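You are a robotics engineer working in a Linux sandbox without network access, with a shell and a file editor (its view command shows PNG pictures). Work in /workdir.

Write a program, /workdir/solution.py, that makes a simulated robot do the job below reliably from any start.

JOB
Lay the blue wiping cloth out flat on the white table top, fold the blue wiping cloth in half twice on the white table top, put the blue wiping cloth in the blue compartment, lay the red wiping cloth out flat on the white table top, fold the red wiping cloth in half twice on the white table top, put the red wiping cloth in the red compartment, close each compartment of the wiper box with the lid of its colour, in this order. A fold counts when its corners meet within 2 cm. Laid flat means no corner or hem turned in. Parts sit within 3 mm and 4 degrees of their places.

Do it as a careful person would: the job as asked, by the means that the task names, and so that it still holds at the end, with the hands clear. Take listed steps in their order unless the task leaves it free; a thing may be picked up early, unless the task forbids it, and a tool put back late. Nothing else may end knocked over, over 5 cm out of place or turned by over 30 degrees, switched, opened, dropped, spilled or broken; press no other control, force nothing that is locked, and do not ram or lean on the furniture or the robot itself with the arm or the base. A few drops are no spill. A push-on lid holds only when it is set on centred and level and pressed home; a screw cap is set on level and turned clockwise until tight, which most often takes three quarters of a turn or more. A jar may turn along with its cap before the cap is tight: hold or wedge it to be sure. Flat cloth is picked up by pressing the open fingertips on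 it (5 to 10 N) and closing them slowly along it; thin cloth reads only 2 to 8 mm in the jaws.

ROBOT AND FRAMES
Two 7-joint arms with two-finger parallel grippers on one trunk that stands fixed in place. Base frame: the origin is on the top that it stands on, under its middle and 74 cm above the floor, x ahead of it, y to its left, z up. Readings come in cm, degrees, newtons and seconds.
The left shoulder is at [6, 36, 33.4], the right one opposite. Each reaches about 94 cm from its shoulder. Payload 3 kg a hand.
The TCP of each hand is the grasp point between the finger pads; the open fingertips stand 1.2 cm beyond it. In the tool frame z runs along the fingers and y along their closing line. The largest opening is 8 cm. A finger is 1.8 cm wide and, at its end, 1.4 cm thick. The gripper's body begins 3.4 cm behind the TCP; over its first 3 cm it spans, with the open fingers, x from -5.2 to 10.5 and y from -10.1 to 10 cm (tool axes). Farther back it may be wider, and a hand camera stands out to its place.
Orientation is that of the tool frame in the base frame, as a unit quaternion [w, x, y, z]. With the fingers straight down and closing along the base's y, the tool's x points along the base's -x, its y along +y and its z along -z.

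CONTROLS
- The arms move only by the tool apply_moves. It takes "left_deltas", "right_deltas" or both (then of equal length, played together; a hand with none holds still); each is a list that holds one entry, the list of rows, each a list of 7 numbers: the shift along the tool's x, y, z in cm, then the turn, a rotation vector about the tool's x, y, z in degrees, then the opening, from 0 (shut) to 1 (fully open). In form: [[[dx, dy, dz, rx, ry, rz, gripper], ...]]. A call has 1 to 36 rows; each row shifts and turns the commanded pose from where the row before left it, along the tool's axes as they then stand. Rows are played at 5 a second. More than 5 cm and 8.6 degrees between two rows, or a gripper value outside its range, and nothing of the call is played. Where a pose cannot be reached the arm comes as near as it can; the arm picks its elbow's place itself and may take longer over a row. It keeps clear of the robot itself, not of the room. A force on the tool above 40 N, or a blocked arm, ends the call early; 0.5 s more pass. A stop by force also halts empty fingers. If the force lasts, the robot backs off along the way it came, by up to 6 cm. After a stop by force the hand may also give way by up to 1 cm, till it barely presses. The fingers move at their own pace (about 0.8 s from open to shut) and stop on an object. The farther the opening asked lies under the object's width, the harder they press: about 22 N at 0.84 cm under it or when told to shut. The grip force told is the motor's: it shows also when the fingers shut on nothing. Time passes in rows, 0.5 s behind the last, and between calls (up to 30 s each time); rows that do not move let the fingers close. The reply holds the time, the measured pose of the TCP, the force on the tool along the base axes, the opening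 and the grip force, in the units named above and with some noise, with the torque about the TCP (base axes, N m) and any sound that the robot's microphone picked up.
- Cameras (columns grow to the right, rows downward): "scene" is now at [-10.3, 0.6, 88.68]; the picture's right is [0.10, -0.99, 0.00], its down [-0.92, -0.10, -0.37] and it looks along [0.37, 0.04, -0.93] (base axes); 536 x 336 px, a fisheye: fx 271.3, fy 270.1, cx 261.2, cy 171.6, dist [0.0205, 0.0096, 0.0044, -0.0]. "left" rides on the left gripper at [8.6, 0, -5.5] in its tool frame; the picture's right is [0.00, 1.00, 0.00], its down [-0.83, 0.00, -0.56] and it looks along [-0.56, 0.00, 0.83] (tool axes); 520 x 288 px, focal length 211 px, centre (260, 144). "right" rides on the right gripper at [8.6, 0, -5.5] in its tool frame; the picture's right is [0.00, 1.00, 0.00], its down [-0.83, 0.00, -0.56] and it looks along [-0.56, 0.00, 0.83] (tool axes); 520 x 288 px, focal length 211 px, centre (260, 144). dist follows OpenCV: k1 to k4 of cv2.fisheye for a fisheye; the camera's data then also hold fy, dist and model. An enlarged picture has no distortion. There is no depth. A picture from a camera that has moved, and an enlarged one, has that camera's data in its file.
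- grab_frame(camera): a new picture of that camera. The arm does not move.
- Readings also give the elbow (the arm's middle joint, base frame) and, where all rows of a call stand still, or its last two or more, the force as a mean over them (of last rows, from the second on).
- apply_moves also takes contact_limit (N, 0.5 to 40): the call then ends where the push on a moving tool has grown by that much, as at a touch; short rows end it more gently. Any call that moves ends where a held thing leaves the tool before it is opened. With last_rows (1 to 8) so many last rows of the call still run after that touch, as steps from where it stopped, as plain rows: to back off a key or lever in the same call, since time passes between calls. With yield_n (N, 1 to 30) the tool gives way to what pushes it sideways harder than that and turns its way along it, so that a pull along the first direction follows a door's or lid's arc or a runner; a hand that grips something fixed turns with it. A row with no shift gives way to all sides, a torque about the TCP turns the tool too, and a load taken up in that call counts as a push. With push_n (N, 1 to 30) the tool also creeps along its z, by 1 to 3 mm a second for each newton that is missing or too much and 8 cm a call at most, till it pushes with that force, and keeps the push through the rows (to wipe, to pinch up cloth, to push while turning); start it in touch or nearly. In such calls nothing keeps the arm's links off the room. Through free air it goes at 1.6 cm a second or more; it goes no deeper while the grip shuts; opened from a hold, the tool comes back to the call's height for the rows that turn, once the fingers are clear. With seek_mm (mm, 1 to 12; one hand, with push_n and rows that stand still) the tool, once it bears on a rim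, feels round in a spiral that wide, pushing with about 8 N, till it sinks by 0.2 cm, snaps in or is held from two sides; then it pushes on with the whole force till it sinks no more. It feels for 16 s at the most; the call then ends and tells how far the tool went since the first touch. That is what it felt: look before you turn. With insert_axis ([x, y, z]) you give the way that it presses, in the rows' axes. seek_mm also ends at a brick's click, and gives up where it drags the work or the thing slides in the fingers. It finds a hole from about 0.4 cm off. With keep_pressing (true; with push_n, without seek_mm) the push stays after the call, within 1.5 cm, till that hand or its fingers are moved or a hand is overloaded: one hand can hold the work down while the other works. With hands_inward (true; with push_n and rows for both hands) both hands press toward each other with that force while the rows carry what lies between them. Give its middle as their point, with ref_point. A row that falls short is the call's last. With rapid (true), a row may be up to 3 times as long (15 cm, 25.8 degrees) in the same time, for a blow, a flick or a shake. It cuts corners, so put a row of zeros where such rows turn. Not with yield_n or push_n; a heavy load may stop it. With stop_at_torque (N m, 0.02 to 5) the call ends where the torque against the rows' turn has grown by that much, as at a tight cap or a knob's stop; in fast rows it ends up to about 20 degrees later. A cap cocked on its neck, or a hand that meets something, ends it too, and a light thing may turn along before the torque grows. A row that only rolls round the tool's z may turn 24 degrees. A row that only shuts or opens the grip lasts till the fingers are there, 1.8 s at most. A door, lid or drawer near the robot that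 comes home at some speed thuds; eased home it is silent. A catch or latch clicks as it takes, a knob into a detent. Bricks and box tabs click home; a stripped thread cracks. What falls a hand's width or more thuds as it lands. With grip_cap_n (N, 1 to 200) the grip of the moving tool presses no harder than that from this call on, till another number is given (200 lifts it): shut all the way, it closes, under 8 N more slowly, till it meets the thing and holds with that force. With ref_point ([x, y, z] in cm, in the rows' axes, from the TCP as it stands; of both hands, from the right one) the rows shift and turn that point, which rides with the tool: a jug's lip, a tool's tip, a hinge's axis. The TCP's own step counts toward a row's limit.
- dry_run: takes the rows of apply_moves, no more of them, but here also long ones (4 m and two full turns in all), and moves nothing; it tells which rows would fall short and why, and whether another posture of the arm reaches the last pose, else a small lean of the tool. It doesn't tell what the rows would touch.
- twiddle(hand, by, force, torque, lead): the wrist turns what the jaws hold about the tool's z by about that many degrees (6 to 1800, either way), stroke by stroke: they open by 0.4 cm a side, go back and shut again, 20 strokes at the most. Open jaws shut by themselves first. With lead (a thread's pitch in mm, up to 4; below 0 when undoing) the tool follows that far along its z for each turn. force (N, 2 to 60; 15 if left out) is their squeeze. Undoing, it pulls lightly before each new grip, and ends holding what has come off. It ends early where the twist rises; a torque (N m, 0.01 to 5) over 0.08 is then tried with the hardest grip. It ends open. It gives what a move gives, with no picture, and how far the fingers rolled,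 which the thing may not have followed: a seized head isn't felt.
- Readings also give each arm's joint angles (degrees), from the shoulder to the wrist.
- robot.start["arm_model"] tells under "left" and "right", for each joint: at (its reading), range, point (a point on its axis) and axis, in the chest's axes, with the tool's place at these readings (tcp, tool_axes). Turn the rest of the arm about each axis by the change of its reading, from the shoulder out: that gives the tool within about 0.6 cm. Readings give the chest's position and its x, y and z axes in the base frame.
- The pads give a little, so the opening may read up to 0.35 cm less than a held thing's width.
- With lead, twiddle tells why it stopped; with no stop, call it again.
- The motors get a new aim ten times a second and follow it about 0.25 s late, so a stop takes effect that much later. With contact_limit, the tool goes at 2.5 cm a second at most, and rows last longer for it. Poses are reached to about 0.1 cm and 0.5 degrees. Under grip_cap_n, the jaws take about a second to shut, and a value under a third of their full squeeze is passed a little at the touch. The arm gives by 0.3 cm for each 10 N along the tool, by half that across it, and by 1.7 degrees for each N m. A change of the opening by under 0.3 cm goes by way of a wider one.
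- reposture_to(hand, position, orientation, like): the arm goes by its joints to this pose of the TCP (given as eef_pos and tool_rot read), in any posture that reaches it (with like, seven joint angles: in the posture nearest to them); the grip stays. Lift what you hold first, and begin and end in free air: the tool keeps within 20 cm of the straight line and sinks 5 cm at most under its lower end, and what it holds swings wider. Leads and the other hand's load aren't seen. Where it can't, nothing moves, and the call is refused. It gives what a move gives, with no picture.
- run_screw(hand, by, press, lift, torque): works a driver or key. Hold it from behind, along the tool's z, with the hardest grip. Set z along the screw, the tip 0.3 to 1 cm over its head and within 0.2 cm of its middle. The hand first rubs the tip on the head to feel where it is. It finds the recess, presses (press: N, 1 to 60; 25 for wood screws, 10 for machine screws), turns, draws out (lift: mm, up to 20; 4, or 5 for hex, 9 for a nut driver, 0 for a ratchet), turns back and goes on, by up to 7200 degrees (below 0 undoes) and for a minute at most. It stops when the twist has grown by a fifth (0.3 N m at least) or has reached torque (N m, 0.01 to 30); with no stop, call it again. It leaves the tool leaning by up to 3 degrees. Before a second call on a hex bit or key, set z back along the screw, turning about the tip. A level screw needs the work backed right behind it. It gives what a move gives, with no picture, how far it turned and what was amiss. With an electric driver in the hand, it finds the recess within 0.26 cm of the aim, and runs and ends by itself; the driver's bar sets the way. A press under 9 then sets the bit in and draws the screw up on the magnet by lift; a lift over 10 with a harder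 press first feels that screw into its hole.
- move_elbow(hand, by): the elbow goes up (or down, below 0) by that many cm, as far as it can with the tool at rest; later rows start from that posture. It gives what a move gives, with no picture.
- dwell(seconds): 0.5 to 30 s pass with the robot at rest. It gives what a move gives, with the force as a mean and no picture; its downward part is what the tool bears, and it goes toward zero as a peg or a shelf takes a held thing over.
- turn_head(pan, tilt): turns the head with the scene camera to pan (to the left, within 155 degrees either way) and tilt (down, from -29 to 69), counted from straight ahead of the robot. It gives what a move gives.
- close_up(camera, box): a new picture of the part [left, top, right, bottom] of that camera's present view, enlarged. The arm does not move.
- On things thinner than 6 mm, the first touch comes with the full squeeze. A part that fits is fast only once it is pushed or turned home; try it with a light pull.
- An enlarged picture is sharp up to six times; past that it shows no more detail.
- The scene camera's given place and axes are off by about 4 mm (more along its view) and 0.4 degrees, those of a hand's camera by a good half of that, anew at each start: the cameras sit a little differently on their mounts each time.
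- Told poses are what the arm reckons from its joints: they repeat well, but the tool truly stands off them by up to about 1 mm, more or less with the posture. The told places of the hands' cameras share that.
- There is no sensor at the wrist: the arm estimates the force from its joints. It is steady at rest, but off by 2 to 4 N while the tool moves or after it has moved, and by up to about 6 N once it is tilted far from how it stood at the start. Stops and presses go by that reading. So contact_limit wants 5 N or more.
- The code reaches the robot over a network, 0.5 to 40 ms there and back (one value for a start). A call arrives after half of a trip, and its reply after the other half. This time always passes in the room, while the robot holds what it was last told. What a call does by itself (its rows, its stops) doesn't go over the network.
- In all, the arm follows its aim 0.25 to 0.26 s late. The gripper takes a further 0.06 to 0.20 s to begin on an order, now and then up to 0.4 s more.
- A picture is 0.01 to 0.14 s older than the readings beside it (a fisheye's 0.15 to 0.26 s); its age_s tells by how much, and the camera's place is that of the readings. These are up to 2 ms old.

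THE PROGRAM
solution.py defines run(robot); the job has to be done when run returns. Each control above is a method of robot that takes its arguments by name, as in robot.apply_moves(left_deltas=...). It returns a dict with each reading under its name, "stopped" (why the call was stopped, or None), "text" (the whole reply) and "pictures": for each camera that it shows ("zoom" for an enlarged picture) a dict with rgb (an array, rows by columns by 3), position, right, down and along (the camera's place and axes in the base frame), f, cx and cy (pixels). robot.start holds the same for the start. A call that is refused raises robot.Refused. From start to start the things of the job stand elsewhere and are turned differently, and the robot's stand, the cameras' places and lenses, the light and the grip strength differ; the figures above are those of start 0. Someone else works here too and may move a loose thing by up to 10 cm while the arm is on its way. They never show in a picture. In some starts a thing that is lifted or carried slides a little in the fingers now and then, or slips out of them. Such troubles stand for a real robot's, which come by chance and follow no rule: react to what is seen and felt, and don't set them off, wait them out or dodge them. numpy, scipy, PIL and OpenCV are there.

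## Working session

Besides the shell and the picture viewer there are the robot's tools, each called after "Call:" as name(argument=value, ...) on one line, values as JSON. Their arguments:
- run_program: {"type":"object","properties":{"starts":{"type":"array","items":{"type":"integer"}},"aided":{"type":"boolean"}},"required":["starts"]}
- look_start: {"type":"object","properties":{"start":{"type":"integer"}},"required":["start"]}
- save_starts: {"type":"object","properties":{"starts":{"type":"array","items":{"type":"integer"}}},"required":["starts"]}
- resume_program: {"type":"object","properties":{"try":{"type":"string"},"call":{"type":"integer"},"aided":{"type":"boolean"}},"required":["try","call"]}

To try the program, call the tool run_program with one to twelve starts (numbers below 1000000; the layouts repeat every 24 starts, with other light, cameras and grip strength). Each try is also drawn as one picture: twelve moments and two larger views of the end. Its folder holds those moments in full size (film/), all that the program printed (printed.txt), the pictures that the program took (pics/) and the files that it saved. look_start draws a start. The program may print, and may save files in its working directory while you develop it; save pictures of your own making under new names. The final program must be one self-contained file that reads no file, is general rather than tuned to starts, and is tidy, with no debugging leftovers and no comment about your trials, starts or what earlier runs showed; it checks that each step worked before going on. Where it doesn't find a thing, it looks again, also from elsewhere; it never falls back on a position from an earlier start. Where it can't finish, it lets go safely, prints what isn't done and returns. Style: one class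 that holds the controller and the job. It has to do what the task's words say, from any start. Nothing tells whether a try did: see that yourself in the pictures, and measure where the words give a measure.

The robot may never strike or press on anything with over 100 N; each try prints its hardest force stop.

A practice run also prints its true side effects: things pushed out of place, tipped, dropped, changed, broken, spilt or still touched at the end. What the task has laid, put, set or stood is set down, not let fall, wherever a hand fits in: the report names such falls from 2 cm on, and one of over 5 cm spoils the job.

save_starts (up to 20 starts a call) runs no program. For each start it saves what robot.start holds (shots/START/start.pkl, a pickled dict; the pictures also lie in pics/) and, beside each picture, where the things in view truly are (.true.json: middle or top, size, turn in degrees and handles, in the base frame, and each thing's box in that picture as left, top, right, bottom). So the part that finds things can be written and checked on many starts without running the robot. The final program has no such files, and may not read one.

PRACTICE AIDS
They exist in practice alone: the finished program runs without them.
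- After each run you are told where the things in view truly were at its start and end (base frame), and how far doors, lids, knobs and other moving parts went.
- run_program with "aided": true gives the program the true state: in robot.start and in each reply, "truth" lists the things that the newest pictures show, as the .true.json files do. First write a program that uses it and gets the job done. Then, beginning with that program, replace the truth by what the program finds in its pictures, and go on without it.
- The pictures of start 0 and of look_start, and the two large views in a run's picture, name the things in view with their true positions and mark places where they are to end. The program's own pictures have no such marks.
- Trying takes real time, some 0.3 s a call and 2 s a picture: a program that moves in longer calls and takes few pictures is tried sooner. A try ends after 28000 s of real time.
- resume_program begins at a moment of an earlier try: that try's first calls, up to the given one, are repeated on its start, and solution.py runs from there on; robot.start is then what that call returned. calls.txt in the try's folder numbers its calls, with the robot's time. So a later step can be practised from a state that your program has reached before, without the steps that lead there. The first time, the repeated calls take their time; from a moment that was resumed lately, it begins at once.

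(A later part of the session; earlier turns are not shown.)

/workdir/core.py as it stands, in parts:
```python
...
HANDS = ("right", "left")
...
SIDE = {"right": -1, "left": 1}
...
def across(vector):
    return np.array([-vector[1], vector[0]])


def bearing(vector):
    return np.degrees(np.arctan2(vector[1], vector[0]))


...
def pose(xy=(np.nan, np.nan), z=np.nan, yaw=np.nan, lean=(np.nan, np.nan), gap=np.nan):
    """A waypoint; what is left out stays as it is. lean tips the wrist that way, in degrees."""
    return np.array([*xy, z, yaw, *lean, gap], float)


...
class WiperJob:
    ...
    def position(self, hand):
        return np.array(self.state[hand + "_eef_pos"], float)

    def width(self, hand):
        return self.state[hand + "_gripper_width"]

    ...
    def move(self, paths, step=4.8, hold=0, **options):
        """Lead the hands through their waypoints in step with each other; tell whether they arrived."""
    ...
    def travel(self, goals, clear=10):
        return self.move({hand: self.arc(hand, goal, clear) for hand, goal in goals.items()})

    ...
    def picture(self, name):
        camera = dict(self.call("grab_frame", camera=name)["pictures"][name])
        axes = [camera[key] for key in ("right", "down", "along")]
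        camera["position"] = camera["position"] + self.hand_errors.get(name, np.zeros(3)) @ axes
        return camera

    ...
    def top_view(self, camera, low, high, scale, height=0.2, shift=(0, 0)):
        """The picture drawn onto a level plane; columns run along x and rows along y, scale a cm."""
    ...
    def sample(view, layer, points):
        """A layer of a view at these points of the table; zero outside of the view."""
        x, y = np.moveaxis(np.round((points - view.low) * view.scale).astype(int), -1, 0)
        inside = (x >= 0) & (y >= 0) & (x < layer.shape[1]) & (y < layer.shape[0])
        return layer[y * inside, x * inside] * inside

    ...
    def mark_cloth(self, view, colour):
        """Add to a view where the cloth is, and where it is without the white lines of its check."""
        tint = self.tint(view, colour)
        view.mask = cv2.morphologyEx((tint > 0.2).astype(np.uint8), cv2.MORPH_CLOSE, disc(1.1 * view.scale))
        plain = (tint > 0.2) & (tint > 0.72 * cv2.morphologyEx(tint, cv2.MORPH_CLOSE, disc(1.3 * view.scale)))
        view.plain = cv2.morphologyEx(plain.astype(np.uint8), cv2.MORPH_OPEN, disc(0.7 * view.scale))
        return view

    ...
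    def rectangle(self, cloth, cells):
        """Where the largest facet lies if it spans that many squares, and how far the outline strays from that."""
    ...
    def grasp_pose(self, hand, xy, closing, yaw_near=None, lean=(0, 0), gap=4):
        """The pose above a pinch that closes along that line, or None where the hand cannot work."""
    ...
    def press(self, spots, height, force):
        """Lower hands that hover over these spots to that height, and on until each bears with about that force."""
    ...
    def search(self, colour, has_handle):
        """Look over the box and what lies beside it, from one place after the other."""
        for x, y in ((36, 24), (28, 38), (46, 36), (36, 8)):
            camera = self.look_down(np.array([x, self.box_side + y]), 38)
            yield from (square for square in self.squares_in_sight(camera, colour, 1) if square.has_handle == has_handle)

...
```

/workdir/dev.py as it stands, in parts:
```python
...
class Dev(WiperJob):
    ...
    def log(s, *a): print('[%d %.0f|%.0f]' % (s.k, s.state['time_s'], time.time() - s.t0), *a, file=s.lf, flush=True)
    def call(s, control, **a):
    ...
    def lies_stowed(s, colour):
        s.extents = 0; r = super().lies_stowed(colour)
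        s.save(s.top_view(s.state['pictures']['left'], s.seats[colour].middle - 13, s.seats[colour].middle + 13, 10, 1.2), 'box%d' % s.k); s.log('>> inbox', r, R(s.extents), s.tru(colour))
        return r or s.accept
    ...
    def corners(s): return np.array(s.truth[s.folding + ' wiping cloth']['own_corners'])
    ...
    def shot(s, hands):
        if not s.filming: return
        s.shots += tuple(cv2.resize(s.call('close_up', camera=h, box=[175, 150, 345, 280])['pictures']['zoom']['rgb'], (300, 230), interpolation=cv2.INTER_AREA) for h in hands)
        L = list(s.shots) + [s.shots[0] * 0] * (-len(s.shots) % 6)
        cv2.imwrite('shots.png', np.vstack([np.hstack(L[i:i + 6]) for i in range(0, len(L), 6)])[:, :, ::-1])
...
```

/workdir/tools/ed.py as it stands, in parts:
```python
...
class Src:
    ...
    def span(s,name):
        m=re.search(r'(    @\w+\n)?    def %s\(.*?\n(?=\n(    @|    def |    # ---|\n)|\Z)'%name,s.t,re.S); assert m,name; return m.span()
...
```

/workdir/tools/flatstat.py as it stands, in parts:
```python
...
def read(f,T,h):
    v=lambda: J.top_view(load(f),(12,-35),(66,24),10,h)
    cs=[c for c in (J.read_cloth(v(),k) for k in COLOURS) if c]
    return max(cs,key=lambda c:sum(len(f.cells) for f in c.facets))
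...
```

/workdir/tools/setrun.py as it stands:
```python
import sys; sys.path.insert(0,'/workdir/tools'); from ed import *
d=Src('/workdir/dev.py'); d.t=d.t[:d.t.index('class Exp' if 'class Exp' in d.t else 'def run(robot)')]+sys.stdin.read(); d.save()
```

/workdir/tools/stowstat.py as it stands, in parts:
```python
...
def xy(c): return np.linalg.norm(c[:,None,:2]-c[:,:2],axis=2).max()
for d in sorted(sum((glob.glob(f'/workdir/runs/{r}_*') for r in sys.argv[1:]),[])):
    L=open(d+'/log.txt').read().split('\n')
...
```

```bash
cd /workdir; python3 - <<'E'
import glob,re,json,numpy as np
R=lambda x:str(np.round(np.array(x,float),1).tolist()).replace(' ','')
for d in sorted(glob.glob('runs/04[049]_*')):
    L=open(d+'/log.txt').read().split('\n')
    for i,l in enumerate(L):
        if not re.search('>> fold ?2',l): continue
        c0=np.array(json.loads([m for m in L[:i] if '>> see' in m][-1].split()[-1]))
        side=(c0[:,:2]-c0[:,:2].mean(0))@[-.7,.7]; order=np.lexsort((-c0[:,2],side>0))
        o=[d[5:]+'@'+l.split()[0][1:],'/'.join(l.split()[4:])]
        for m in L[i+1:]:
            if '>> pinch' in m: o+=re.findall(r'w\d\.\d+',m)
            if '> drawn' in m: t=m.split(); o+=['drawn',R((np.array(json.loads(t[6]))-json.loads(t[4]))[order])]
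            if '>> see' in m:
                c=np.array(json.loads(m.split()[-1]))[order]; o+=['xy %.1f'%np.linalg.norm(c[:,None,:2]-c[:,:2],axis=2).max()]; c[:,:2]-=c[:,:2].mean(0); o+=[R(c.T)]
                break
        print(*o)
E
python3 tools/hang.py 2 051 057 | head -30
```

```text
040_start0@119 5.6 w1.05 w0.43 drawn [1.5,1.3,-3.2,-2.9] xy 5.2 [[0.7,2.4,-2.0,-1.1],[-0.9,-1.4,1.3,0.9],[0.1,0.1,0.1,0.2]]
040_start12@128 5.2 w0.32 w0.86 drawn [3.0,2.0,-2.3,-2.3] xy 2.2 [[-1.1,0.7,-0.2,0.7],[0.7,-0.0,-0.1,-0.5],[1.4,0.9,0.4,0.4]]
040_start18@216 5.2 w0.28 w0.82 drawn [3.1,2.1,-1.9,-1.9] xy 2.1 [[-0.9,0.4,-0.1,0.6],[1.0,0.0,-0.5,-0.6],[1.0,0.7,0.2,0.5]]
040_start2@222 5.2 w0.25 w0.43 drawn [3.0,2.1,-3.0,-2.4] xy 2.6 [[-1.3,1.2,-0.6,0.7],[0.3,-0.4,0.5,-0.3],[0.3,0.8,0.1,0.7]]
040_start21@100 5.2 w0.30 w0.89 drawn [2.5,1.9,-2.0,-1.9] xy 2.1 [[-0.9,0.9,-1.0,1.0],[-0.1,0.2,0.4,-0.6],[2.1,0.7,0.7,0.3]]
040_start3@97 5.6 w0.33 w0.39 drawn [1.9,2.0,-4.2,-2.5] xy 2.1 [[-0.1,0.4,-0.9,0.5],[0.6,0.4,0.2,-1.2],[0.8,0.5,0.1,0.1]]
040_start3@250 4.8 w0.15 w0.24 drawn [1.6,0.3,-2.4,-0.9] xy 15.0 [[-3.6,3.8,-3.7,3.6],[5.4,-5.4,6.6,-6.5],[1.8,-0.3,0.1,-0.2]]
040_start4@225 4.8 w0.29 w0.23 drawn [1.8,1.7,-1.4,-1.4] xy 6.7 [[-2.0,1.8,-1.8,2.1],[2.9,-2.5,1.9,-2.4],[0.1,0.8,0.1,0.2]]
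040_start7@101 5.2 w0.27 w0.38 drawn [3.2,2.3,-1.6,-1.5] xy 2.1 [[-1.2,0.7,-0.1,0.5],[0.8,0.0,-0.3,-0.5],[0.5,0.2,0.1,0.2]]
040_start7@276 5.6 w0.68 w0.34 drawn [2.9,2.8,-1.7,-1.7] xy 3.0 [[-1.0,-0.8,0.1,1.8],[0.4,0.1,0.2,-0.8],[1.7,0.4,0.1,1.1]]
044_start3@6  w0.33 w0.63 drawn [1.8,1.8,-3.4,-2.3] xy 1.9 [[0.1,0.5,-0.9,0.5],[-0.2,-0.5,0.8,-0.2],[1.1,0.8,0.1,0.1]]
049_start3@6 5.4/2/6.1 w0.33 w0.81 drawn [1.9,1.8,-3.3,-2.3] xy 1.9 [[0.2,0.4,-1.1,0.5],[-0.2,-0.3,0.8,-0.3],[1.1,0.7,0.1,0.1]]
057_2420@206 5.4/3.2/0.25 0.41 0.43 in [0.2,-0.3,0.2,-0.5] y [1.3,0.9,1.1,0.8] xy 1.0 x [0.1,0.2,-0.6,0.3] y [0.1,-0.1,0.2,-0.3] z [1.1,0.7,0.1,0.1]
057_2423@150 5.4/3.2/0.25 0.36 0.43 in [0.9,-0.4,0.4,-0.2] y [1.6,1.3,1.8,0.8] xy 1.1 x [-0.1,0.4,-0.5,0.2] y [-0.0,0.1,0.4,-0.4] z [1.9,1.2,0.1,0.9]
051_1014@126 5.4/2/0.1 0.28 0.28 in [1.0,0.6,1.1,-0.1] y [1.8,1.5,1.8,1.9] xy 1.1 x [0.0,0.4,-0.7,0.3] y [-0.2,-0.0,0.2,0.0] z [1.9,1.0,0.1,0.4]
057_2409@267 5.4/3.2/0.25 0.34 0.39 in [0.2,-0.3,0.4,-0.2] y [1.0,1.2,1.4,0.4] xy 1.2 x [0.1,0.4,-0.7,0.3] y [-0.2,0.1,0.3,-0.3] z [0.7,0.5,0.1,0.3]
057_2416@141 5.4/3.45/0.18 0.35 0.42 in [1.0,-0.3,0.0,0.0] y [1.5,1.2,1.5,0.8] xy 1.2 x [-0.0,0.4,-0.4,0.2] y [0.0,0.1,0.4,-0.6] z [0.4,0.1,0.1,0.1]
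051_1022@129 5.4/2/0.1 0.4 0.25 in [0.7,0.2,0.8,-0.1] y [1.0,0.1,-0.8,-0.7] xy 1.2 x [-0.1,0.5,-0.6,0.1] y [0.5,0.2,-0.2,-0.6] z [1.7,1.3,0.1,0.2]
051_1009@215 5.4/2/0.5 0.38 0.45 in [0.4,-0.3,0.2,-0.3] y [0.6,0.9,1.7,1.1] xy 1.2 x [-0.1,0.3,-0.5,0.3] y [0.0,-0.4,0.5,-0.2] z [0.9,0.3,0.1,0.1]
057_2416@271 5.4/3.45/0.18 0.42 0.24 in [1.1,0.3,0.6,-0.1] y [1.4,1.6,1.6,0.8] xy 1.2 x [0.0,0.6,-0.6,0.0] y [0.0,0.0,0.2,-0.2] z [0.9,0.6,0.1,0.4]
051_1013@116 5.4/2/0.5 0.35 0.3 in [0.6,-0.3,0.1,0.3] y [1.6,1.3,0.7,0.7] xy 1.3 x [0.2,0.7,-0.6,-0.3] y [0.1,0.1,-0.0,-0.2] z [0.5,0.4,0.1,0.2]
051_1014@245 5.4/2/0.5 0.31 0.34 in [1.3,-0.6,0.2,-0.1] y [1.3,0.7,0.4,0.1] xy 1.8 x [-0.9,0.8,-0.2,0.4] y [0.6,0.1,-0.1,-0.5] z [0.4,0.6,0.1,0.4]
051_1012@88 5.4/2/0.1 0.37 0.26 in [1.4,-0.5,0.5,0.8] y [1.9,1.1,1.7,1.5] xy 2.0 x [0.0,1.1,-0.7,-0.5] y [-0.2,-0.5,0.3,0.2] z [0.8,0.1,0.1,0.2]
051_1009@89 5.4/2/0.1 0.42 0.81 in [2.1,-0.2,0.5,0.1] y [2.8,1.0,1.8,0.9] xy 2.0 x [-0.6,1.0,-0.4,0.0] y [0.5,-0.7,0.3,-0.0] z [0.4,0.3,0.1,0.4]
057_2400@292 5.4/3.2/0.25 0.29 0.24 in [0.3,-0.6,1.7,-0.4] y [1.3,0.9,1.3,1.3] xy 2.3 x [0.3,0.8,-1.4,0.3] y [-0.1,-0.3,0.4,-0.1] z [0.6,0.2,0.1,0.1]
051_1019@201 5.4/2/0.5 0.46 0.34 in [1.3,-0.4,1.2,1.1] y [1.4,0.8,0.8,-0.2] xy 2.5 x [-0.1,1.4,-1.1,-0.2] y [0.7,0.3,-0.0,-0.9] z [0.3,0.1,0.1,0.1]
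057_2423@272 5.4/3.2/0.25 0.43 0.29 in [1.3,0.2,0.7,-1.1] y [-0.2,-1.8,1.0,-0.2] xy 2.7 x [-0.6,0.4,-0.8,0.8] y [0.0,-1.3,1.1,0.1] z [0.4,0.3,0.1,0.1]
051_1021@338 5.4/2/0.5 0.38 0.34 in [0.2,-0.5,1.5,-0.6] y [0.4,0.4,1.5,0.6] xy 2.7 x [0.3,0.8,-1.6,0.6] y [-0.2,-0.5,0.8,-0.0] z [0.6,0.2,0.2,0.1]
051_1022@234 5.4/2/0.5 0.32 0.3 in [1.1,0.9,0.7,-1.5] y [0.8,0.3,1.1,0.5] xy 2.8 x [-0.6,-0.5,-0.6,1.8] y [-0.0,-0.2,0.9,-0.5] z [0.7,0.5,0.6,0.2]
051_1019@95 5.4/2/0.5 0.23 0.76 in [2.3,-0.7,0.9,-0.7] y [2.3,0.9,1.8,0.8] xy 3.0 x [-1.5,0.9,-0.4,1.0] y [0.9,-0.3,0.1,-0.8] z [0.5,0.7,0.2,0.6]
051_1018@87 5.4/2/0.1 0.37 0.34 in [1.5,1.7,0.2,-1.7] y [3.0,2.9,1.2,0.4] xy 3.5 x [-0.6,-1.0,-0.1,1.7] y [1.0,0.9,-0.5,-1.3] z [0.4,0.1,0.1,0.4]
057_2400@112 5.4/3.2/0.25 0.34 0.91 in [1.9,1.1,-0.0,-1.7] y [0.6,0.3,0.1,-1.3] xy 3.7 x [-1.4,-0.8,0.3,2.0] y [0.5,0.2,0.2,-1.0] z [1.0,0.9,0.7,0.3]
051_1002@152 5.4/2/0.1 0.34 0.48 in [0.5,0.0,2.9,-0.4] y [1.1,0.7,2.9,1.0] xy 3.7 x [0.5,0.9,-2.3,0.9] y [-0.3,-0.6,1.3,-0.4] z [0.9,0.9,0.2,0.1]
051_1002@327 5.4/2/0.1 1.16 0.27 in [1.1,-0.9,0.9,-1.3] y [0.3,-2.0,0.0,-0.8] xy 3.7 x [-0.8,1.2,-1.5,1.2] y [0.7,-1.6,1.0,-0.1] z [1.0,0.4,0.9,0.6]
057_2409@110 5.4/3.45/0.18 0.32 0.64 in [2.7,1.6,0.4,-1.3] y [2.8,1.7,1.0,-0.8] xy 3.9 x [-0.8,-0.7,-0.0,1.7] y [1.2,0.8,-0.2,-1.8] z [0.1,0.1,0.2,0.7]
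051_1010@235 5.4/2/0.1 0.38 0.96 in [0.2,-1.4,2.0,1.4] y [0.4,-0.6,1.9,1.8] xy 4.4 x [0.8,1.9,-1.5,-1.1] y [-0.8,-1.5,1.3,1.1] z [0.3,0.1,0.1,0.7]
057_2412@86 5.4/3.2/0.25 0.35 0.47 in [2.0,1.6,-1.1,-1.5] y [2.7,2.3,-1.1,-0.9] xy 4.6 x [-1.3,-1.0,0.9,1.4] y [1.8,1.5,-1.5,-1.9] z [0.2,0.1,0.2,0.4]
057_2403@106 5.4/3.45/0.18 0.29 0.65 in [1.0,-1.7,1.9,1.4] y [1.2,-1.3,2.5,1.9] xy 5.0 x [-0.1,2.2,-1.4,-0.8] y [-0.0,-2.1,1.3,0.9] z [0.7,0.1,0.1,0.7]
057_2421@216 5.4/3.45/0.18 0.34 0.65 in [2.7,1.2,0.7,-1.6] y [3.3,1.8,0.5,-1.4] xy 5.3 x [-1.4,-0.5,-0.0,2.0] y [1.8,0.9,-0.4,-2.4] z [1.3,0.6,0.1,0.5]
057_2419@198 5.4/3.45/0.18 0.36 0.24 in [0.3,-3.1,0.2,-3.1] y [1.2,-4.9,0.2,-3.4] xy 6.7 x [-1.5,2.1,-2.2,1.7] y [2.4,-3.0,2.2,-1.8] z [0.3,0.7,0.1,0.1]
057_2412@221 5.4/3.2/0.25 0.35 0.23 in [0.1,-3.4,1.8,-3.4] y [0.8,-5.8,0.7,-5.0] xy 7.2 x [-1.8,1.9,-2.1,2.0] y [3.2,-3.0,2.8,-2.9] z [0.1,0.3,0.1,0.1]
057_2417@214 5.4/3.2/0.25 0.34 1.03 in [0.2,-2.9,1.6,-3.2] y [1.4,-3.7,0.8,-3.7] xy 7.2 x [-1.1,1.9,-2.8,2.0] y [2.2,-2.6,2.9,-2.4] z [0.9,0.8,0.5,0.1]
```

```bash
cd /workdir; cat > tools/exp_par.py <<'E'
class Exp(Dev):
    trial = 0
    def rows(s, hands, gaps, rises=0, slides=0):
        n = len(gaps); rises = np.linspace(0, rises, n + 1)[1:]; slides = np.linspace(0, slides, n + 1)[1:]
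        return s.move({h: [pose(s.aim[h][:2] + d * SIDE[h] * s.crease, s.aim[h][2] + r, gap=min(g, s.aim[h][6])) for g, r, d in zip(gaps, rises, slides)] for h in hands})
    def to(s, hands, gap, rise=0, slide=0, rep=1, st=0.55):
        g0 = max(s.aim[h][6] for h in hands); n = max(1, int(abs(g0 - gap) / st)); return s.rows(hands, np.repeat(np.linspace(g0, gap, n + 1)[1:], rep), rise, slide)
    def shot(s, hands):
        s.shots += tuple(cv2.resize(s.call('close_up', camera=h, box=[185, 138, 335, 278])['pictures']['zoom']['rgb'], (225, 210), interpolation=cv2.INTER_AREA) for h in hands)
        cv2.imwrite('t%d.png' % s.trial, (255 * (np.hstack(s.shots)[:, :, ::-1] / 255) ** 0.6).astype(np.uint8))
    def look(s, name, hands=('left',)):
        s.shot(hands); D = (s.corners() - s.c0)[s.order, :2]
        s.log('> T', name, s.width('right'), s.width('left'), R(D @ across(s.crease)), R(D @ s.crease))
    def line(s, hand, end, span):
        xy = s.position(hand)[:2]; L = across(s.crease); t = np.arange(-9.5, 9.5, .05)
        v = s.mark_cloth(s.top_view(s.picture(hand), xy - 10, xy + 10, 20, 0.3), s.folding)
        pts = xy + t[:, None] * L - SIDE[hand] * np.linspace(-0.3, 1.2, 8)[:, None, None] * s.crease
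        tint = cv2.GaussianBlur(s.sample(v, s.tint(v, s.folding), pts).mean(0)[None], (0, 0), 2)[0]; m = s.sample(v, v.mask, pts).mean(0) > 0.5
        exp = end * ((end * t[m]).max() - 4.8) if end else span[1]
        ok = np.abs(t - exp) < span[0]
        return xy + t[ok][tint[ok].argmin()] * L
    def fold(s, cloth, layers):
        if layers == 1: return super().fold(cloth, 1)
        rng = np.random.default_rng(); s.folding = cloth.colour
        shape = s.rectangle(cloth, (6, 3)); s.crease = cr = shape.axes[1] * np.sign(shape.axes[1][1]); L = across(cr)
        s.c0 = s.corners(); s.order = np.lexsort((-s.c0[:, 2], (s.c0[:, :2] - shape.middle) @ L > 0))
        for end in (0, 1, -1):
            name = rng.choice(list(VAR)); P = dict(gap=(5.2, 6.0), ease=0, up=0, rise=0, floor=0, splay=16, reach=(6.1, 6.1), F=10, mid=1.3); P.update(VAR[name])
            s.trial += 1; s.shots = (); s.c0 = s.corners(); s.log('>> trial', s.trial, name, end)
            off = end * ((end * (s.c0[:, :2] - shape.middle) @ L).max() - 6)
            g = {h: s.grasp_pose(h, shape.middle + off * L + SIDE[h] * r * cr, L, bearing(cr) - 90 - 90 * SIDE[h], P['splay'] * SIDE[h] * cr, gap) for h, r, gap in zip(HANDS, P['reach'], P['gap'])}
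            if any(v is None for v in g.values()) or not s.travel(g, 7): break
            spots = {h: s.line(h, end, (1.5, 0)) - end * L for h in HANDS}
            s.move({h: [pose(xy, 4.4), pose(z=2.4)] for h, xy in spots.items()}, step=3, hold=1)
            s.press(spots, 1.6, P['F']); z0 = {h: s.position(h)[2] for h in HANDS}
            s.log('> aim %.2f' % ((s.line('left', 0, (0.5, end)) - end * L - s.position('left')[:2]) @ L))
            s.to(HANDS, P['ease'] or P['mid']); s.look('mid')
            if P['ease']: s.move({h: [pose(z=s.position(h)[2] + P['up'])] for h in HANDS})
            s.to(HANDS, P['floor'], P['rise'], st=0.32); s.move({h: [pose()] for h in HANDS}); s.look('shut')
            s.move({h: [pose(z=z0[h] + 1.6)] for h in HANDS}, step=0.7); s.look('lifted')
            s.move({h: [pose(z=z0[h] + 0.6), pose(gap=4), pose(z=7)] for h in HANDS}, step=1.5)
        s.folding = None; s.done += 1
        if s.done >= DONE or s.state['time_s'] > s.cap - 130: raise TimeoutError
        return True
    done = 0
    def stow(s, pad): return False
VAR = VARS
def run(robot):
    s = Exp(robot); s.cap = CAP
    try: s.run()
    except TimeoutError: pass
E
sed "s/VARS/dict(S=dict(gap=(3.8,3.4)),G6=dict(),G6e=dict(ease=1.0,rise=0.4),G64=dict(gap=(3.8,6.4)))/; s/CAP/300/; s/DONE/1/" tools/exp_par.py | python3 tools/setrun.py
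cat > tools/par.py <<'E'
import sys,glob,cv2,numpy as np
rows=[]
for d in sorted(sum((glob.glob(f'/workdir/runs/{r}_*') for r in sys.argv[1:]),[])):
    for l in open(d+'/log.txt'):
        t=l.split()
        if '>> trial' in l: rows.append([t[5],d.split('start')[1]+'.'+t[4],d+'/t%s.png'%t[4]])
        if '> aim' in l: rows[-1]+=['aim',t[4]]
        if '> T' in l: rows[-1]+=['|',*t[5:8]]
rows=sorted(r for r in rows if len(r)>12); ims=[]
for r in rows:
    print(*r[:2],*r[3:]); im=cv2.imread(r[2]); cv2.putText(im,r[0]+' '+r[1],(3,14),0,.5,(0,0,255),2); ims.append(im)
W=max(i.shape[1] for i in ims); n=2100//W; ims=[np.pad(i,((0,3),(0,W+6-i.shape[1]),(0,0))) for i in ims]; ims+=[ims[0]*0]*(-len(ims)%n)
R=[np.hstack(ims[i:i+n]) for i in range(0,len(ims),n)]
for k in range(0,len(R),6): cv2.imwrite('/workdir/view/p%d.png'%(k//6),np.vstack(R[k:k+6]))
E
```

```text
(no output)
```

Call:
run_program(starts=[1009,1012,1018,1019,1023,2412,2420,2403,2409,2417,2400,1010], aided=true)

```text
start 1009: the program ran to its end; ended at 278 s after 155 calls; force stops 0; side effects: none; picture: runs/060_start1009/film.png
truly, at the start (base frame, cm): blue wiping cloth middle [51.4, -15.1, 1.9], its own corners [[49.2, -16.6, 0.1], [44.0, -8.7, 3.9], [46.9, -15.3, 5.4], [61.7, -17.9, 0.1]], 24% lying open; white table top top [19.5, 11.0, 0.0], turned 90.0 degrees; blue compartment top [48.3, 39.0, 0.4], turned 90.0 degrees; red wiping cloth middle [23.0, -21.0, 1.5], its own corners [[28.2, -31.5, 0.1], [26.8, -21.5, 0.1], [27.2, -8.1, 0.1], [13.8, -19.2, 0.1]], 33% lying open; red compartment top [28.7, 39.0, 0.4], turned 90.0 degrees; blue lid middle [25.6, 62.5, 1.8], turned 88.0 degrees; red lid middle [50.6, 64.0, 1.8], turned 90.0 degrees; wiper box middle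 [38.5, 39.0, 2.5], turned 90.0 degrees
truly, at the end (base frame, cm): blue wiping cloth middle [41.6, 0.6, 0.6], its own corners [[53.2, -3.9, 0.1], [41.7, 13.5, 0.5], [40.3, 14.5, 0.1], [53.0, -4.5, 0.1]], 40% lying open; white table top top [19.5, 11.0, 0.0], turned 90.0 degrees; blue compartment top [48.3, 39.0, 0.4], turned 90.0 degrees; red wiping cloth middle [47.6, -44.6, 1.8], its own corners [[53.7, -52.2, 0.2], [54.5, -42.7, 1.0], [54.2, -47.7, 3.5], [44.9, -45.9, 0.1]], 21% lying open; red compartment top [28.7, 39.0, 0.4], turned 90.0 degrees; blue lid middle [25.6, 62.5, 1.8], turned 88.0 degrees; red lid middle [50.6, 64.0, 1.8], turned 90.0 degrees; wiper box middle [38.5, 39.0, 2.5], turned 90.0 degrees

start 1012: the program ran to its end; ended at 273 s after 149 calls; force stops 0; side effects: none; picture: runs/060_start1012/film.png
truly, at the start (base frame, cm): blue wiping cloth middle [47.4, -18.2, 1.9], its own corners [[46.9, -18.7, 0.1], [42.6, -7.7, 0.1], [44.3, -19.0, 5.0], [56.2, -20.0, 0.1]], 26% lying open; white table top top [19.5, 11.0, 0.0], turned 90.0 degrees; blue compartment top [48.3, 39.0, 0.4], turned 90.0 degrees; red wiping cloth middle [23.4, -16.2, 1.4], its own corners [[23.9, -26.3, 0.1], [26.5, -17.5, 0.1], [29.5, -3.4, 0.1], [12.9, -19.6, 0.1]], 32% lying open; red compartment top [28.7, 39.0, 0.4], turned 90.0 degrees; blue lid middle [15.4, 62.7, 1.8], turned 20.0 degrees; red lid middle [43.4, 73.7, 1.8], turned -37.0 degrees
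truly, at the end (base frame, cm): blue wiping cloth middle [43.1, -1.7, 0.4], its own corners [[56.1, -3.2, 0.2], [40.8, 11.0, 1.2], [37.9, 13.0, 0.1], [56.7, -3.9, 0.1]], 47% lying open; white table top top [19.5, 11.0, 0.0], turned 90.0 degrees; blue compartment top [48.3, 39.0, 0.4], turned 90.0 degrees; red wiping cloth middle [47.3, -45.7, 2.6], its own corners [[41.1, -51.0, 0.5], [53.6, -43.2, 0.1], [55.8, -49.3, 0.1], [43.9, -45.5, 0.2]], 15% lying open; red compartment top [28.7, 39.0, 0.4], turned 90.0 degrees; blue lid middle [15.4, 62.7, 1.8], turned 20.0 degrees; wiper box middle [38.5, 39.0, 2.5], turned 90.0 degrees

start 1018: the program ran to its end; ended at 219 s after 133 calls; force stops 0; side effects: none; picture: runs/060_start1018/film.png
truly, at the start (base frame, cm): blue wiping cloth middle [51.0, -21.4, 1.7], its own corners [[49.7, -22.0, 0.1], [44.6, -13.9, 3.7], [49.7, -25.8, 2.6], [61.0, -27.6, 0.1]], 25% lying open; white table top top [19.5, 11.0, 0.0], turned 90.0 degrees; blue compartment top [48.3, 39.0, 0.4], turned 90.0 degrees; red wiping cloth middle [28.6, -22.0, 1.6], its own corners [[27.8, -31.8, 0.1], [30.9, -23.8, 0.1], [37.0, -11.1, 1.1], [18.5, -24.8, 0.1]], 29% lying open; red compartment top [28.7, 39.0, 0.4], turned 90.0 degrees; blue lid middle [19.6, 62.1, 1.8], turned -173.0 degrees; red lid middle [47.6, 71.6, 1.8], turned -130.0 degrees
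truly, at the end (base frame, cm): blue wiping cloth middle [41.8, -1.4, 0.4], its own corners [[36.1, 12.9, 0.1], [37.1, 12.3, 0.3], [55.8, -4.8, 0.3], [55.8, -4.6, 0.1]], 46% lying open; white table top top [19.5, 11.0, 0.0], turned 90.0 degrees; blue compartment top [48.3, 39.0, 0.4], turned 90.0 degrees; red wiping cloth middle [48.0, -46.9, 1.7], its own corners [[50.5, -55.2, -4.6], [54.2, -46.3, 0.1], [59.9, -44.9, 0.6], [39.4, -47.2, 0.2]], 27% lying open; red compartment top [28.7, 39.0, 0.4], turned 90.0 degrees; wiper box middle [38.5, 39.0, 2.5], turned 90.0 degrees

start 1019: the program ran to its end; ended at 230 s after 134 calls; force stops 0; side effects: none; picture: runs/060_start1019/film.png
truly, at the start (base frame, cm): blue wiping cloth middle [50.4, -24.6, 1.9], its own corners [[49.1, -24.5, 0.1], [44.8, -18.0, 3.4], [50.8, -26.9, 2.5], [59.5, -29.7, 0.1]], 27% lying open; white table top top [19.5, 11.0, 0.0], turned 90.0 degrees; blue compartment top [48.3, 39.0, 0.4], turned 90.0 degrees; red wiping cloth middle [20.3, -21.5, 1.7], its own corners [[17.7, -31.0, 0.1], [22.4, -22.8, 0.1], [28.7, -10.1, 0.2], [12.5, -25.1, 0.1]], 29% lying open; red compartment top [28.7, 39.0, 0.4], turned 90.0 degrees; blue lid middle [23.4, 62.2, 1.8], turned -101.0 degrees; red lid middle [47.6, 62.0, 1.8], turned 0.0 degrees; wiper box middle [38.5, 39.0, 2.5], turned 90.0 degrees
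truly, at the end (base frame, cm): blue wiping cloth middle [42.2, -0.3, 0.5], its own corners [[38.8, 13.0, 0.3], [38.7, 13.1, 0.1], [55.5, -0.8, 0.1], [54.0, -0.6, 0.3]], 44% lying open; white table top top [19.5, 11.0, 0.0], turned 90.0 degrees; blue compartment top [48.3, 39.0, 0.4], turned 90.0 degrees; red wiping cloth middle [45.9, -44.8, 2.1], its own corners [[43.3, -52.1, 0.1], [49.2, -42.0, 0.1], [54.8, -46.7, 0.1], [41.2, -40.6, 0.1]], 20% lying open; red compartment top [28.7, 39.0, 0.4], turned 90.0 degrees; red lid middle [47.6, 62.0, 1.8], turned 0.0 degrees; wiper box middle [38.5, 39.0, 2.5], turned 90.0 degrees

start 1023: the program ran to its end; ended at 226 s after 132 calls; force stops 0; side effects: none; picture: runs/060_start1023/film.png
truly, at the start (base frame, cm): blue wiping cloth middle [50.4, -26.0, 1.8], its own corners [[49.8, -25.9, 0.8], [48.8, -14.9, 0.1], [46.7, -29.1, 4.4], [59.2, -32.5, 0.1]], 27% lying open; white table top top [19.5, 11.0, 0.0], turned 90.0 degrees; blue compartment top [48.3, 39.0, 0.4], turned 90.0 degrees; red wiping cloth middle [25.0, -18.4, 1.7], its own corners [[29.1, -29.2, 0.1], [27.3, -19.0, 0.1], [30.4, -5.9, 0.3], [13.1, -22.2, 0.1]], 30% lying open; red compartment top [28.7, 39.0, 0.4], turned 90.0 degrees; blue lid middle [25.4, 62.7, 1.8], turned 0.0 degrees; red lid middle [48.9, 63.7, 1.8], turned 97.0 degrees; wiper box middle [38.5, 39.0, 2.5], turned 90.0 degrees
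truly, at the end (base frame, cm): blue wiping cloth middle [43.7, 0.5, 0.4], its own corners [[39.2, 14.6, 0.5], [38.8, 14.8, 0.1], [57.9, -3.7, 0.1], [57.0, -2.4, 0.2]], 46% lying open; white table top top [19.5, 11.0, 0.0], turned 90.0 degrees; blue compartment top [48.3, 39.0, 0.4], turned 90.0 degrees; red wiping cloth middle [48.5, -43.6, 1.5], its own corners [[54.9, -54.2, 0.1], [51.1, -42.6, 0.1], [60.3, -40.5, 0.1], [42.9, -48.2, 0.1]], 31% lying open; red compartment top [28.7, 39.0, 0.4], turned 90.0 degrees; red lid middle [48.9, 63.7, 1.8], turned 97.0 degrees; wiper box middle [38.5, 39.0, 2.5], turned 90.0 degrees

start 2412: the program ran to its end; ended at 302 s after 161 calls; force stops 0; side effects: wiper blue is still touched; picture: runs/060_start2412/film.png
truly, at the start (base frame, cm): blue wiping cloth middle [49.9, -23.0, 2.0], its own corners [[47.9, -23.5, 0.1], [48.6, -11.1, 0.1], [47.4, -26.8, 3.6], [58.3, -29.5, 0.1]], 25% lying open; white table top top [19.5, 11.0, 0.0], turned 90.0 degrees; blue compartment top [48.3, 39.0, 0.4], turned 90.0 degrees; red wiping cloth middle [21.9, -19.0, 1.4], its own corners [[25.6, -29.7, 0.1], [24.2, -20.0, 0.1], [24.7, -5.1, 0.1], [11.4, -25.3, 0.1]], 34% lying open; red compartment top [28.7, 39.0, 0.4], turned 90.0 degrees; blue lid middle [17.4, 62.9, 1.8], turned 95.0 degrees; red lid middle [45.9, 62.6, 1.8], turned -177.0 degrees
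truly, at the end (base frame, cm): blue wiping cloth middle [42.1, -1.7, 0.4], its own corners [[36.9, 12.1, 0.3], [54.8, -4.0, 0.1], [54.9, -4.0, 0.3], [38.1, 11.5, 0.2]], 42% lying open; white table top top [19.5, 11.0, 0.0], turned 90.0 degrees; blue compartment top [48.3, 39.0, 0.4], turned 90.0 degrees; red wiping cloth middle [49.1, -44.9, 1.9], its own corners [[56.9, -53.3, 0.5], [44.4, -48.3, 0.1], [51.4, -35.0, 0.1], [42.8, -48.2, 0.1]], 24% lying open; red compartment top [28.7, 39.0, 0.4], turned 90.0 degrees; blue lid middle [17.4, 62.9, 1.8], turned 95.0 degrees; red lid middle [45.9, 62.6, 1.8], turned -177.0 degrees; wiper box middle [38.5, 39.0, 2.5], turned 90.0 degrees

start 2420: the program ran to its end; ended at 304 s after 140 calls; force stops 0; side effects: none; picture: runs/060_start2420/film.png
truly, at the start (base frame, cm): blue wiping cloth middle [48.6, -24.5, 1.9], its own corners [[46.3, -26.5, 0.1], [47.1, -14.0, 0.1], [46.5, -29.6, 3.6], [55.9, -31.4, 0.1]], 24% lying open; white table top top [19.5, 11.0, 0.0], turned 90.0 degrees; blue compartment top [48.3, 39.0, 0.4], turned 90.0 degrees; red wiping cloth middle [21.6, -19.4, 1.5], its own corners [[20.7, -28.6, 0.1], [24.6, -20.9, 0.1], [30.0, -7.3, 1.7], [10.3, -22.0, 0.2]], 31% lying open; red compartment top [28.7, 39.0, 0.4], turned 90.0 degrees; blue lid middle [22.6, 61.0, 1.8], turned 98.0 degrees; red lid middle [46.4, 63.3, 1.8], turned 90.0 degrees
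truly, at the end (base frame, cm): blue wiping cloth middle [40.9, -1.9, 0.2], its own corners [[35.2, 13.3, 0.2], [35.4, 13.4, 0.1], [56.3, -7.7, 0.1], [56.1, -7.4, 0.2]], 53% lying open; white table top top [19.5, 11.0, 0.0], turned 90.0 degrees; blue compartment top [48.3, 39.0, 0.4], turned 90.0 degrees; red wiping cloth middle [47.1, -46.1, 2.2], its own corners [[45.7, -48.8, 0.1], [46.0, -42.6, 0.1], [57.1, -49.4, 0.1], [42.5, -47.4, 0.4]], 21% lying open; red compartment top [28.7, 39.0, 0.4], turned 90.0 degrees; blue lid middle [22.6, 61.0, 1.8], turned 98.0 degrees; red lid middle [46.4, 63.3, 1.8], turned 90.0 degrees; wiper box middle [38.5, 39.0, 2.5], turned 90.0 degrees

start 2403: the program ran to its end; ended at 224 s after 140 calls; force stops 0; side effects: none; picture: runs/060_start2403/film.png
truly, at the start (base frame, cm): blue wiping cloth middle [48.5, -15.3, 1.8], its own corners [[47.1, -16.9, 0.1], [41.3, -9.3, 3.0], [44.9, -18.1, 5.2], [58.4, -21.1, 0.1]], 25% lying open; white table top top [19.5, 11.0, 0.0], turned 90.0 degrees; blue compartment top [48.3, 39.0, 0.4], turned 90.0 degrees; red wiping cloth middle [22.5, -16.7, 1.5], its own corners [[23.2, -27.4, 0.1], [26.2, -18.1, 0.1], [31.3, -6.5, 0.1], [14.7, -11.4, 0.1]], 32% lying open; red compartment top [28.7, 39.0, 0.4], turned 90.0 degrees; blue lid middle [14.7, 65.6, 1.8], turned 129.0 degrees; red lid middle [48.7, 61.6, 1.8], turned 94.0 degrees
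truly, at the end (base frame, cm): blue wiping cloth middle [42.3, -1.6, 0.4], its own corners [[56.0, -7.1, 0.1], [38.3, 13.1, 0.2], [39.0, 12.8, 0.7], [54.4, -4.8, 0.3]], 46% lying open; white table top top [19.5, 11.0, 0.0], turned 90.0 degrees; blue compartment top [48.3, 39.0, 0.4], turned 90.0 degrees; red wiping cloth middle [46.5, -45.8, 2.1], its own corners [[43.3, -44.6, 0.1], [49.1, -44.8, 0.5], [57.9, -43.8, 0.1], [48.2, -45.9, 0.3]], 20% lying open; red compartment top [28.7, 39.0, 0.4], turned 90.0 degrees; blue lid middle [14.7, 65.6, 1.8], turned 129.0 degrees; red lid middle [48.7, 61.6, 1.8], turned 94.0 degrees; wiper box middle [38.5, 39.0, 2.5], turned 90.0 degrees

start 2409: the program ran to its end; ended at 255 s after 140 calls; force stops 0; side effects: none; picture: runs/060_start2409/film.png
truly, at the start (base frame, cm): blue wiping cloth middle [50.2, -26.1, 1.7], its own corners [[49.1, -26.0, 0.1], [43.7, -20.5, 2.9], [46.5, -29.9, 2.8], [58.8, -31.2, 0.1]], 26% lying open; white table top top [19.5, 11.0, 0.0], turned 90.0 degrees; blue compartment top [48.3, 39.0, 0.4], turned 90.0 degrees; red wiping cloth middle [21.7, -18.7, 1.4], its own corners [[21.9, -28.8, 0.1], [24.4, -20.3, 0.1], [27.8, -5.5, 0.1], [11.5, -22.4, 0.1]], 33% lying open; red compartment top [28.7, 39.0, 0.4], turned 90.0 degrees; blue lid middle [18.3, 61.2, 1.8], turned 174.0 degrees; red lid middle [42.7, 61.8, 1.8], turned 80.0 degrees
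truly, at the end (base frame, cm): blue wiping cloth middle [42.3, -0.2, 0.4], its own corners [[36.7, 13.6, 0.1], [37.8, 12.8, 1.0], [56.3, -2.4, 0.2], [56.2, -2.7, 0.1]], 45% lying open; white table top top [19.5, 11.0, 0.0], turned 90.0 degrees; blue compartment top [48.3, 39.0, 0.4], turned 90.0 degrees; red wiping cloth middle [47.2, -44.8, 2.5], its own corners [[49.6, -48.0, 0.1], [47.9, -37.8, 0.1], [54.4, -48.7, 0.1], [42.9, -45.1, 0.2]], 17% lying open; red compartment top [28.7, 39.0, 0.4], turned 90.0 degrees; red lid middle [42.7, 61.8, 1.8], turned 80.0 degrees; wiper box middle [38.5, 39.0, 2.5], turned 90.0 degrees

start 2417: the program ran to its end; ended at 247 s after 139 calls; force stops 0; side effects: none; picture: runs/060_start2417/film.png
truly, at the start (base frame, cm): blue wiping cloth middle [46.6, -15.6, 1.8], its own corners [[46.0, -15.1, 0.1], [43.8, -6.3, 4.0], [46.2, -19.2, 0.4], [55.6, -21.7, 0.1]], 25% lying open; white table top top [19.5, 11.0, 0.0], turned 90.0 degrees; blue compartment top [48.3, 39.0, 0.4], turned 90.0 degrees; red wiping cloth middle [18.0, -19.9, 1.4], its own corners [[19.1, -30.2, 0.1], [22.0, -21.3, 0.1], [24.2, -7.1, 0.1], [5.4, -20.5, 0.1]], 35% lying open; red compartment top [28.7, 39.0, 0.4], turned 90.0 degrees; blue lid middle [25.1, 63.9, 1.8], turned 89.0 degrees; red lid middle [48.6, 61.1, 1.8], turned 90.0 degrees; wiper box middle [38.5, 39.0, 2.5], turned 90.0 degrees
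truly, at the end (base frame, cm): blue wiping cloth middle [43.0, 0.4, 0.4], its own corners [[37.9, 14.4, 0.1], [38.9, 14.0, 0.3], [55.9, -1.0, 0.3], [57.1, -3.6, 0.2]], 46% lying open; white table top top [19.5, 11.0, 0.0], turned 90.0 degrees; blue compartment top [48.3, 39.0, 0.4], turned 90.0 degrees; red wiping cloth middle [48.4, -45.8, 2.4], its own corners [[45.3, -55.0, 0.3], [54.4, -46.1, 0.1], [53.8, -48.9, 2.9], [48.1, -43.0, 0.1]], 19% lying open; red compartment top [28.7, 39.0, 0.4], turned 90.0 degrees; red lid middle [48.6, 61.1, 1.8], turned 90.0 degrees; wiper box middle [38.5, 39.0, 2.5], turned 90.0 degrees

start 2400: the program ran to its end; ended at 303 s after 138 calls; force stops 4, the hardest at 40 N; side effects: wiper blue is still touched; picture: runs/060_start2400/film.png
truly, at the start (base frame, cm): blue wiping cloth middle [46.9, -17.3, 1.9], its own corners [[46.6, -18.4, 0.1], [41.3, -10.5, 3.7], [46.6, -20.6, 1.6], [55.2, -24.3, 0.1]], 28% lying open; white table top top [19.5, 11.0, 0.0], turned 90.0 degrees; blue compartment top [48.3, 39.0, 0.4], turned 90.0 degrees; red wiping cloth middle [22.7, -24.1, 1.6], its own corners [[20.0, -35.4, 0.1], [25.0, -26.3, 0.1], [32.9, -14.7, 0.9], [12.3, -24.8, 0.1]], 31% lying open; red compartment top [28.7, 39.0, 0.4], turned 90.0 degrees; blue lid middle [23.8, 61.9, 1.8], turned -89.0 degrees; red lid middle [47.0, 64.1, 1.8], turned 88.0 degrees
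truly, at the end (base frame, cm): blue wiping cloth middle [41.2, -1.9, 0.2], its own corners [[55.7, -15.1, 0.1], [53.9, 11.7, 1.1], [25.5, 11.5, 0.7], [33.7, -8.5, 0.2]], 88% lying open; white table top top [19.5, 11.0, 0.0], turned 90.0 degrees; blue compartment top [48.3, 39.0, 0.4], turned 90.0 degrees; red wiping cloth middle [47.4, -48.0, 1.9], its own corners [[45.9, -52.9, 0.1], [41.8, -45.9, 0.1], [52.2, -46.7, 0.1], [42.3, -46.9, 0.5]], 25% lying open; red compartment top [28.7, 39.0, 0.4], turned 90.0 degrees; red lid middle [47.0, 64.1, 1.8], turned 88.0 degrees; wiper box middle [38.5, 39.0, 2.5], turned 90.0 degrees

start 1010: the program ran to its end; ended at 301 s after 144 calls; force stops 8, the hardest at 40 N; side effects: wiper blue is still touched; picture: runs/060_start1010/film.png
truly, at the start (base frame, cm): blue wiping cloth middle [49.1, -14.5, 1.8], its own corners [[47.6, -16.9, 0.1], [41.6, -11.1, 3.1], [47.3, -19.9, 2.8], [58.6, -18.5, 0.1]], 23% lying open; white table top top [19.5, 11.0, 0.0], turned 90.0 degrees; blue compartment top [48.3, 39.0, 0.4], turned 90.0 degrees; red wiping cloth middle [25.4, -19.7, 1.7], its own corners [[23.8, -28.5, 0.1], [27.9, -21.3, 0.1], [33.6, -8.3, 0.1], [16.9, -22.9, 0.1]], 29% lying open; red compartment top [28.7, 39.0, 0.4], turned 90.0 degrees; blue lid middle [22.4, 62.9, 1.8], turned -64.0 degrees; red lid middle [49.1, 63.2, 1.8], turned 92.0 degrees
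truly, at the end (base frame, cm): blue wiping cloth middle [41.4, -0.8, 0.5], its own corners [[53.9, -5.1, 1.1], [54.3, -4.8, 0.1], [39.8, 11.8, 0.1], [41.1, 11.0, 0.3]], 39% lying open; white table top top [19.5, 11.0, 0.0], turned 90.0 degrees; blue compartment top [48.3, 39.0, 0.4], turned 90.0 degrees; red wiping cloth middle [46.6, -45.0, 2.4], its own corners [[45.8, -44.3, 0.1], [47.0, -40.1, 0.1], [54.2, -47.9, 0.1], [42.4, -45.9, 0.3]], 17% lying open; red compartment top [28.7, 39.0, 0.4], turned 90.0 degrees; red lid middle [49.1, 63.2, 1.8], turned 92.0 degrees; wiper box middle [38.5, 39.0, 2.5], turned 90.0 degrees
```

```bash
cd /workdir; cat runs/060_*/printed.txt | tail -5; python3 tools/par.py 060
```

```text
G6 1009.1 aim 0.00 | 1.3 1.35 [2.4,2.1,-2.3,-2.1] | 0.42 0.38 [2.0,1.8,-3.0,-2.1] | 0.42 0.38 [2.0,1.8,-3.2,-2.1]
G6 1009.2 aim 0.05 | 1.27 1.29 [0.5,0.5,-2.2,-2.3] | 0.48 0.39 [0.7,0.7,-2.6,-2.8] | 0.47 0.39 [0.9,0.9,-2.8,-3.0]
G6 1018.1 aim 0.05 | 1.21 1.3 [2.3,2.4,-2.4,-2.3] | 0.28 1.08 [2.4,2.4,-2.6,-2.1] | 0.28 1.08 [2.8,2.8,-1.8,-1.3]
G6 1023.1 aim 0.10 | 1.57 2.54 [1.6,1.3,-1.5,-1.6] | 0.38 1.16 [2.3,1.8,-2.1,-2.1] | 0.38 1.16 [2.5,1.8,-2.0,-2.1]
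G6 1023.2 aim 0.05 | 1.3 1.32 [0.0,-0.1,-2.8,-2.3] | 0.38 0.49 [-0.1,-0.1,-3.0,-2.3] | 0.38 0.41 [-0.1,-0.1,-3.7,-2.6]
G6 2409.2 aim 0.00 | 1.25 1.31 [-0.1,-0.1,-2.5,-2.1] | 0.3 0.44 [-0.1,-0.3,-2.1,-1.5] | 0.3 0.44 [-0.3,-0.4,-1.7,-1.3]
G6 2409.3 aim -0.10 | 1.29 1.01 [2.1,2.0,0.3,0.3] | 0.28 0.35 [2.5,2.3,0.3,0.3] | 0.26 0.35 [3.0,3.0,0.3,0.3]
G6 2412.2 aim 0.15 | 1.25 1.33 [-0.4,-0.4,-2.4,-2.5] | 0.31 1.13 [-0.3,-0.3,-2.5,-2.5] | 0.31 1.13 [-0.4,-0.4,-2.3,-2.1]
G64 1009.3 aim -0.25 | 1.33 1.33 [2.2,2.0,-1.0,-0.9] | 0.42 0.9 [2.5,2.3,-1.1,-0.9] | 0.42 0.9 [2.8,2.5,-1.1,-0.9]
G64 1010.1 aim -0.05 | 1.32 1.27 [2.6,2.7,-2.8,-2.3] | 0.31 0.36 [3.1,3.2,-3.2,-2.3] | 0.29 0.36 [3.8,3.8,-3.2,-2.0]
G64 1018.3 aim -0.05 | 1.15 1.27 [2.3,2.2,0.5,0.5] | 0.37 1.15 [2.3,2.2,0.5,0.5] | 0.37 0.96 [3.5,3.3,0.5,0.4]
G64 1019.3 aim -0.10 | 1.17 1.22 [2.3,1.6,0.4,0.4] | 0.0 0.4 [2.4,1.6,0.6,0.6] | 0.0 0.39 [2.6,2.6,0.6,0.6]
G64 1023.3 aim 0.05 | 1.24 1.35 [1.8,2.0,0.6,0.5] | 0.38 1.11 [2.0,2.1,0.6,0.5] | 0.35 1.08 [2.6,2.2,0.5,0.5]
G64 2403.3 aim 0.00 | 1.27 0.45 [3.0,1.1,-1.3,-1.9] | 0.33 0.34 [3.0,0.9,-1.4,-1.9] | 0.33 0.34 [3.5,1.1,-1.4,-1.9]
G64 2409.1 aim 0.10 | 1.3 1.35 [2.7,2.8,-2.5,-2.3] | 0.33 0.84 [2.9,3.0,-2.5,-2.2] | 0.33 0.49 [3.2,3.3,-1.9,-1.6]
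G64 2412.1 aim 0.00 | 1.25 1.29 [2.6,2.6,-2.6,-1.7] | 0.43 1.21 [2.6,2.5,-2.7,-1.8] | 0.43 1.17 [2.7,2.6,-2.0,-1.1]
G64 2417.2 aim 0.05 | 1.26 1.24 [1.6,1.5,-2.8,-2.8] | 0.36 0.36 [1.8,1.6,-3.0,-3.1] | 0.36 0.36 [1.7,1.6,-3.6,-3.4]
G64 2417.3 aim -0.25 | 1.24 1.27 [2.4,1.6,1.1,1.1] | 0.32 0.38 [2.8,2.0,0.8,0.8] | 0.32 0.38 [3.3,1.3,0.7,0.8]
G6e 1012.1 aim 0.05 | 0.89 0.93 [2.5,2.5,-2.6,-2.5] | 0.37 0.33 [3.3,3.1,-3.0,-2.3] | 0.37 0.33 [3.6,3.5,-3.2,-2.3]
G6e 1012.3 aim 0.05 | 0.89 0.93 [2.5,2.4,0.1,-0.0] | 0.0 0.41 [2.8,2.1,0.1,-0.1] | 0.0 0.41 [3.3,2.7,0.1,-0.1]
G6e 1018.2 aim 0.10 | 0.93 1.24 [-0.1,0.0,-2.5,-2.3] | 0.4 0.99 [-0.2,-0.1,-1.6,-1.1] | 0.4 0.99 [-0.2,-0.1,-2.0,-1.4]
G6e 1019.1 aim -0.15 | 0.96 0.97 [2.5,2.5,-3.0,-2.8] | 0.43 0.4 [3.1,3.1,-3.4,-3.1] | 0.43 0.4 [3.5,3.4,-3.6,-3.4]
G6e 1019.2 aim -0.05 | 0.9 1.03 [0.0,-0.1,-2.8,-2.8] | 0.24 0.53 [0.0,-0.1,-2.9,-3.0] | 0.24 0.53 [0.0,-0.1,-3.3,-3.5]
S 1012.2 aim 0.05 | 1.33 1.18 [0.0,0.0,-1.4,-0.6] | 0.18 0.22 [0.1,0.0,-1.8,-0.5] | 0.18 0.22 [0.1,0.0,-1.6,0.7]
S 2403.1 aim 0.00 | 1.32 1.3 [1.1,1.1,-1.2,-1.1] | 0.39 0.23 [1.6,1.6,-1.7,-1.7] | 0.39 0.23 [1.8,1.7,-1.4,-1.3]
S 2403.2 aim 0.00 | 1.3 1.27 [0.0,0.0,-1.2,-0.7] | 0.4 0.23 [0.0,0.0,-1.8,-0.7] | 0.4 0.23 [0.0,0.0,-1.8,-0.4]
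S 2417.1 aim -0.05 | 1.12 1.19 [1.1,0.9,-1.1,-0.9] | 0.38 0.24 [1.4,0.7,-1.6,-1.1] | 0.38 0.24 [1.6,0.8,-1.8,-1.2]
```

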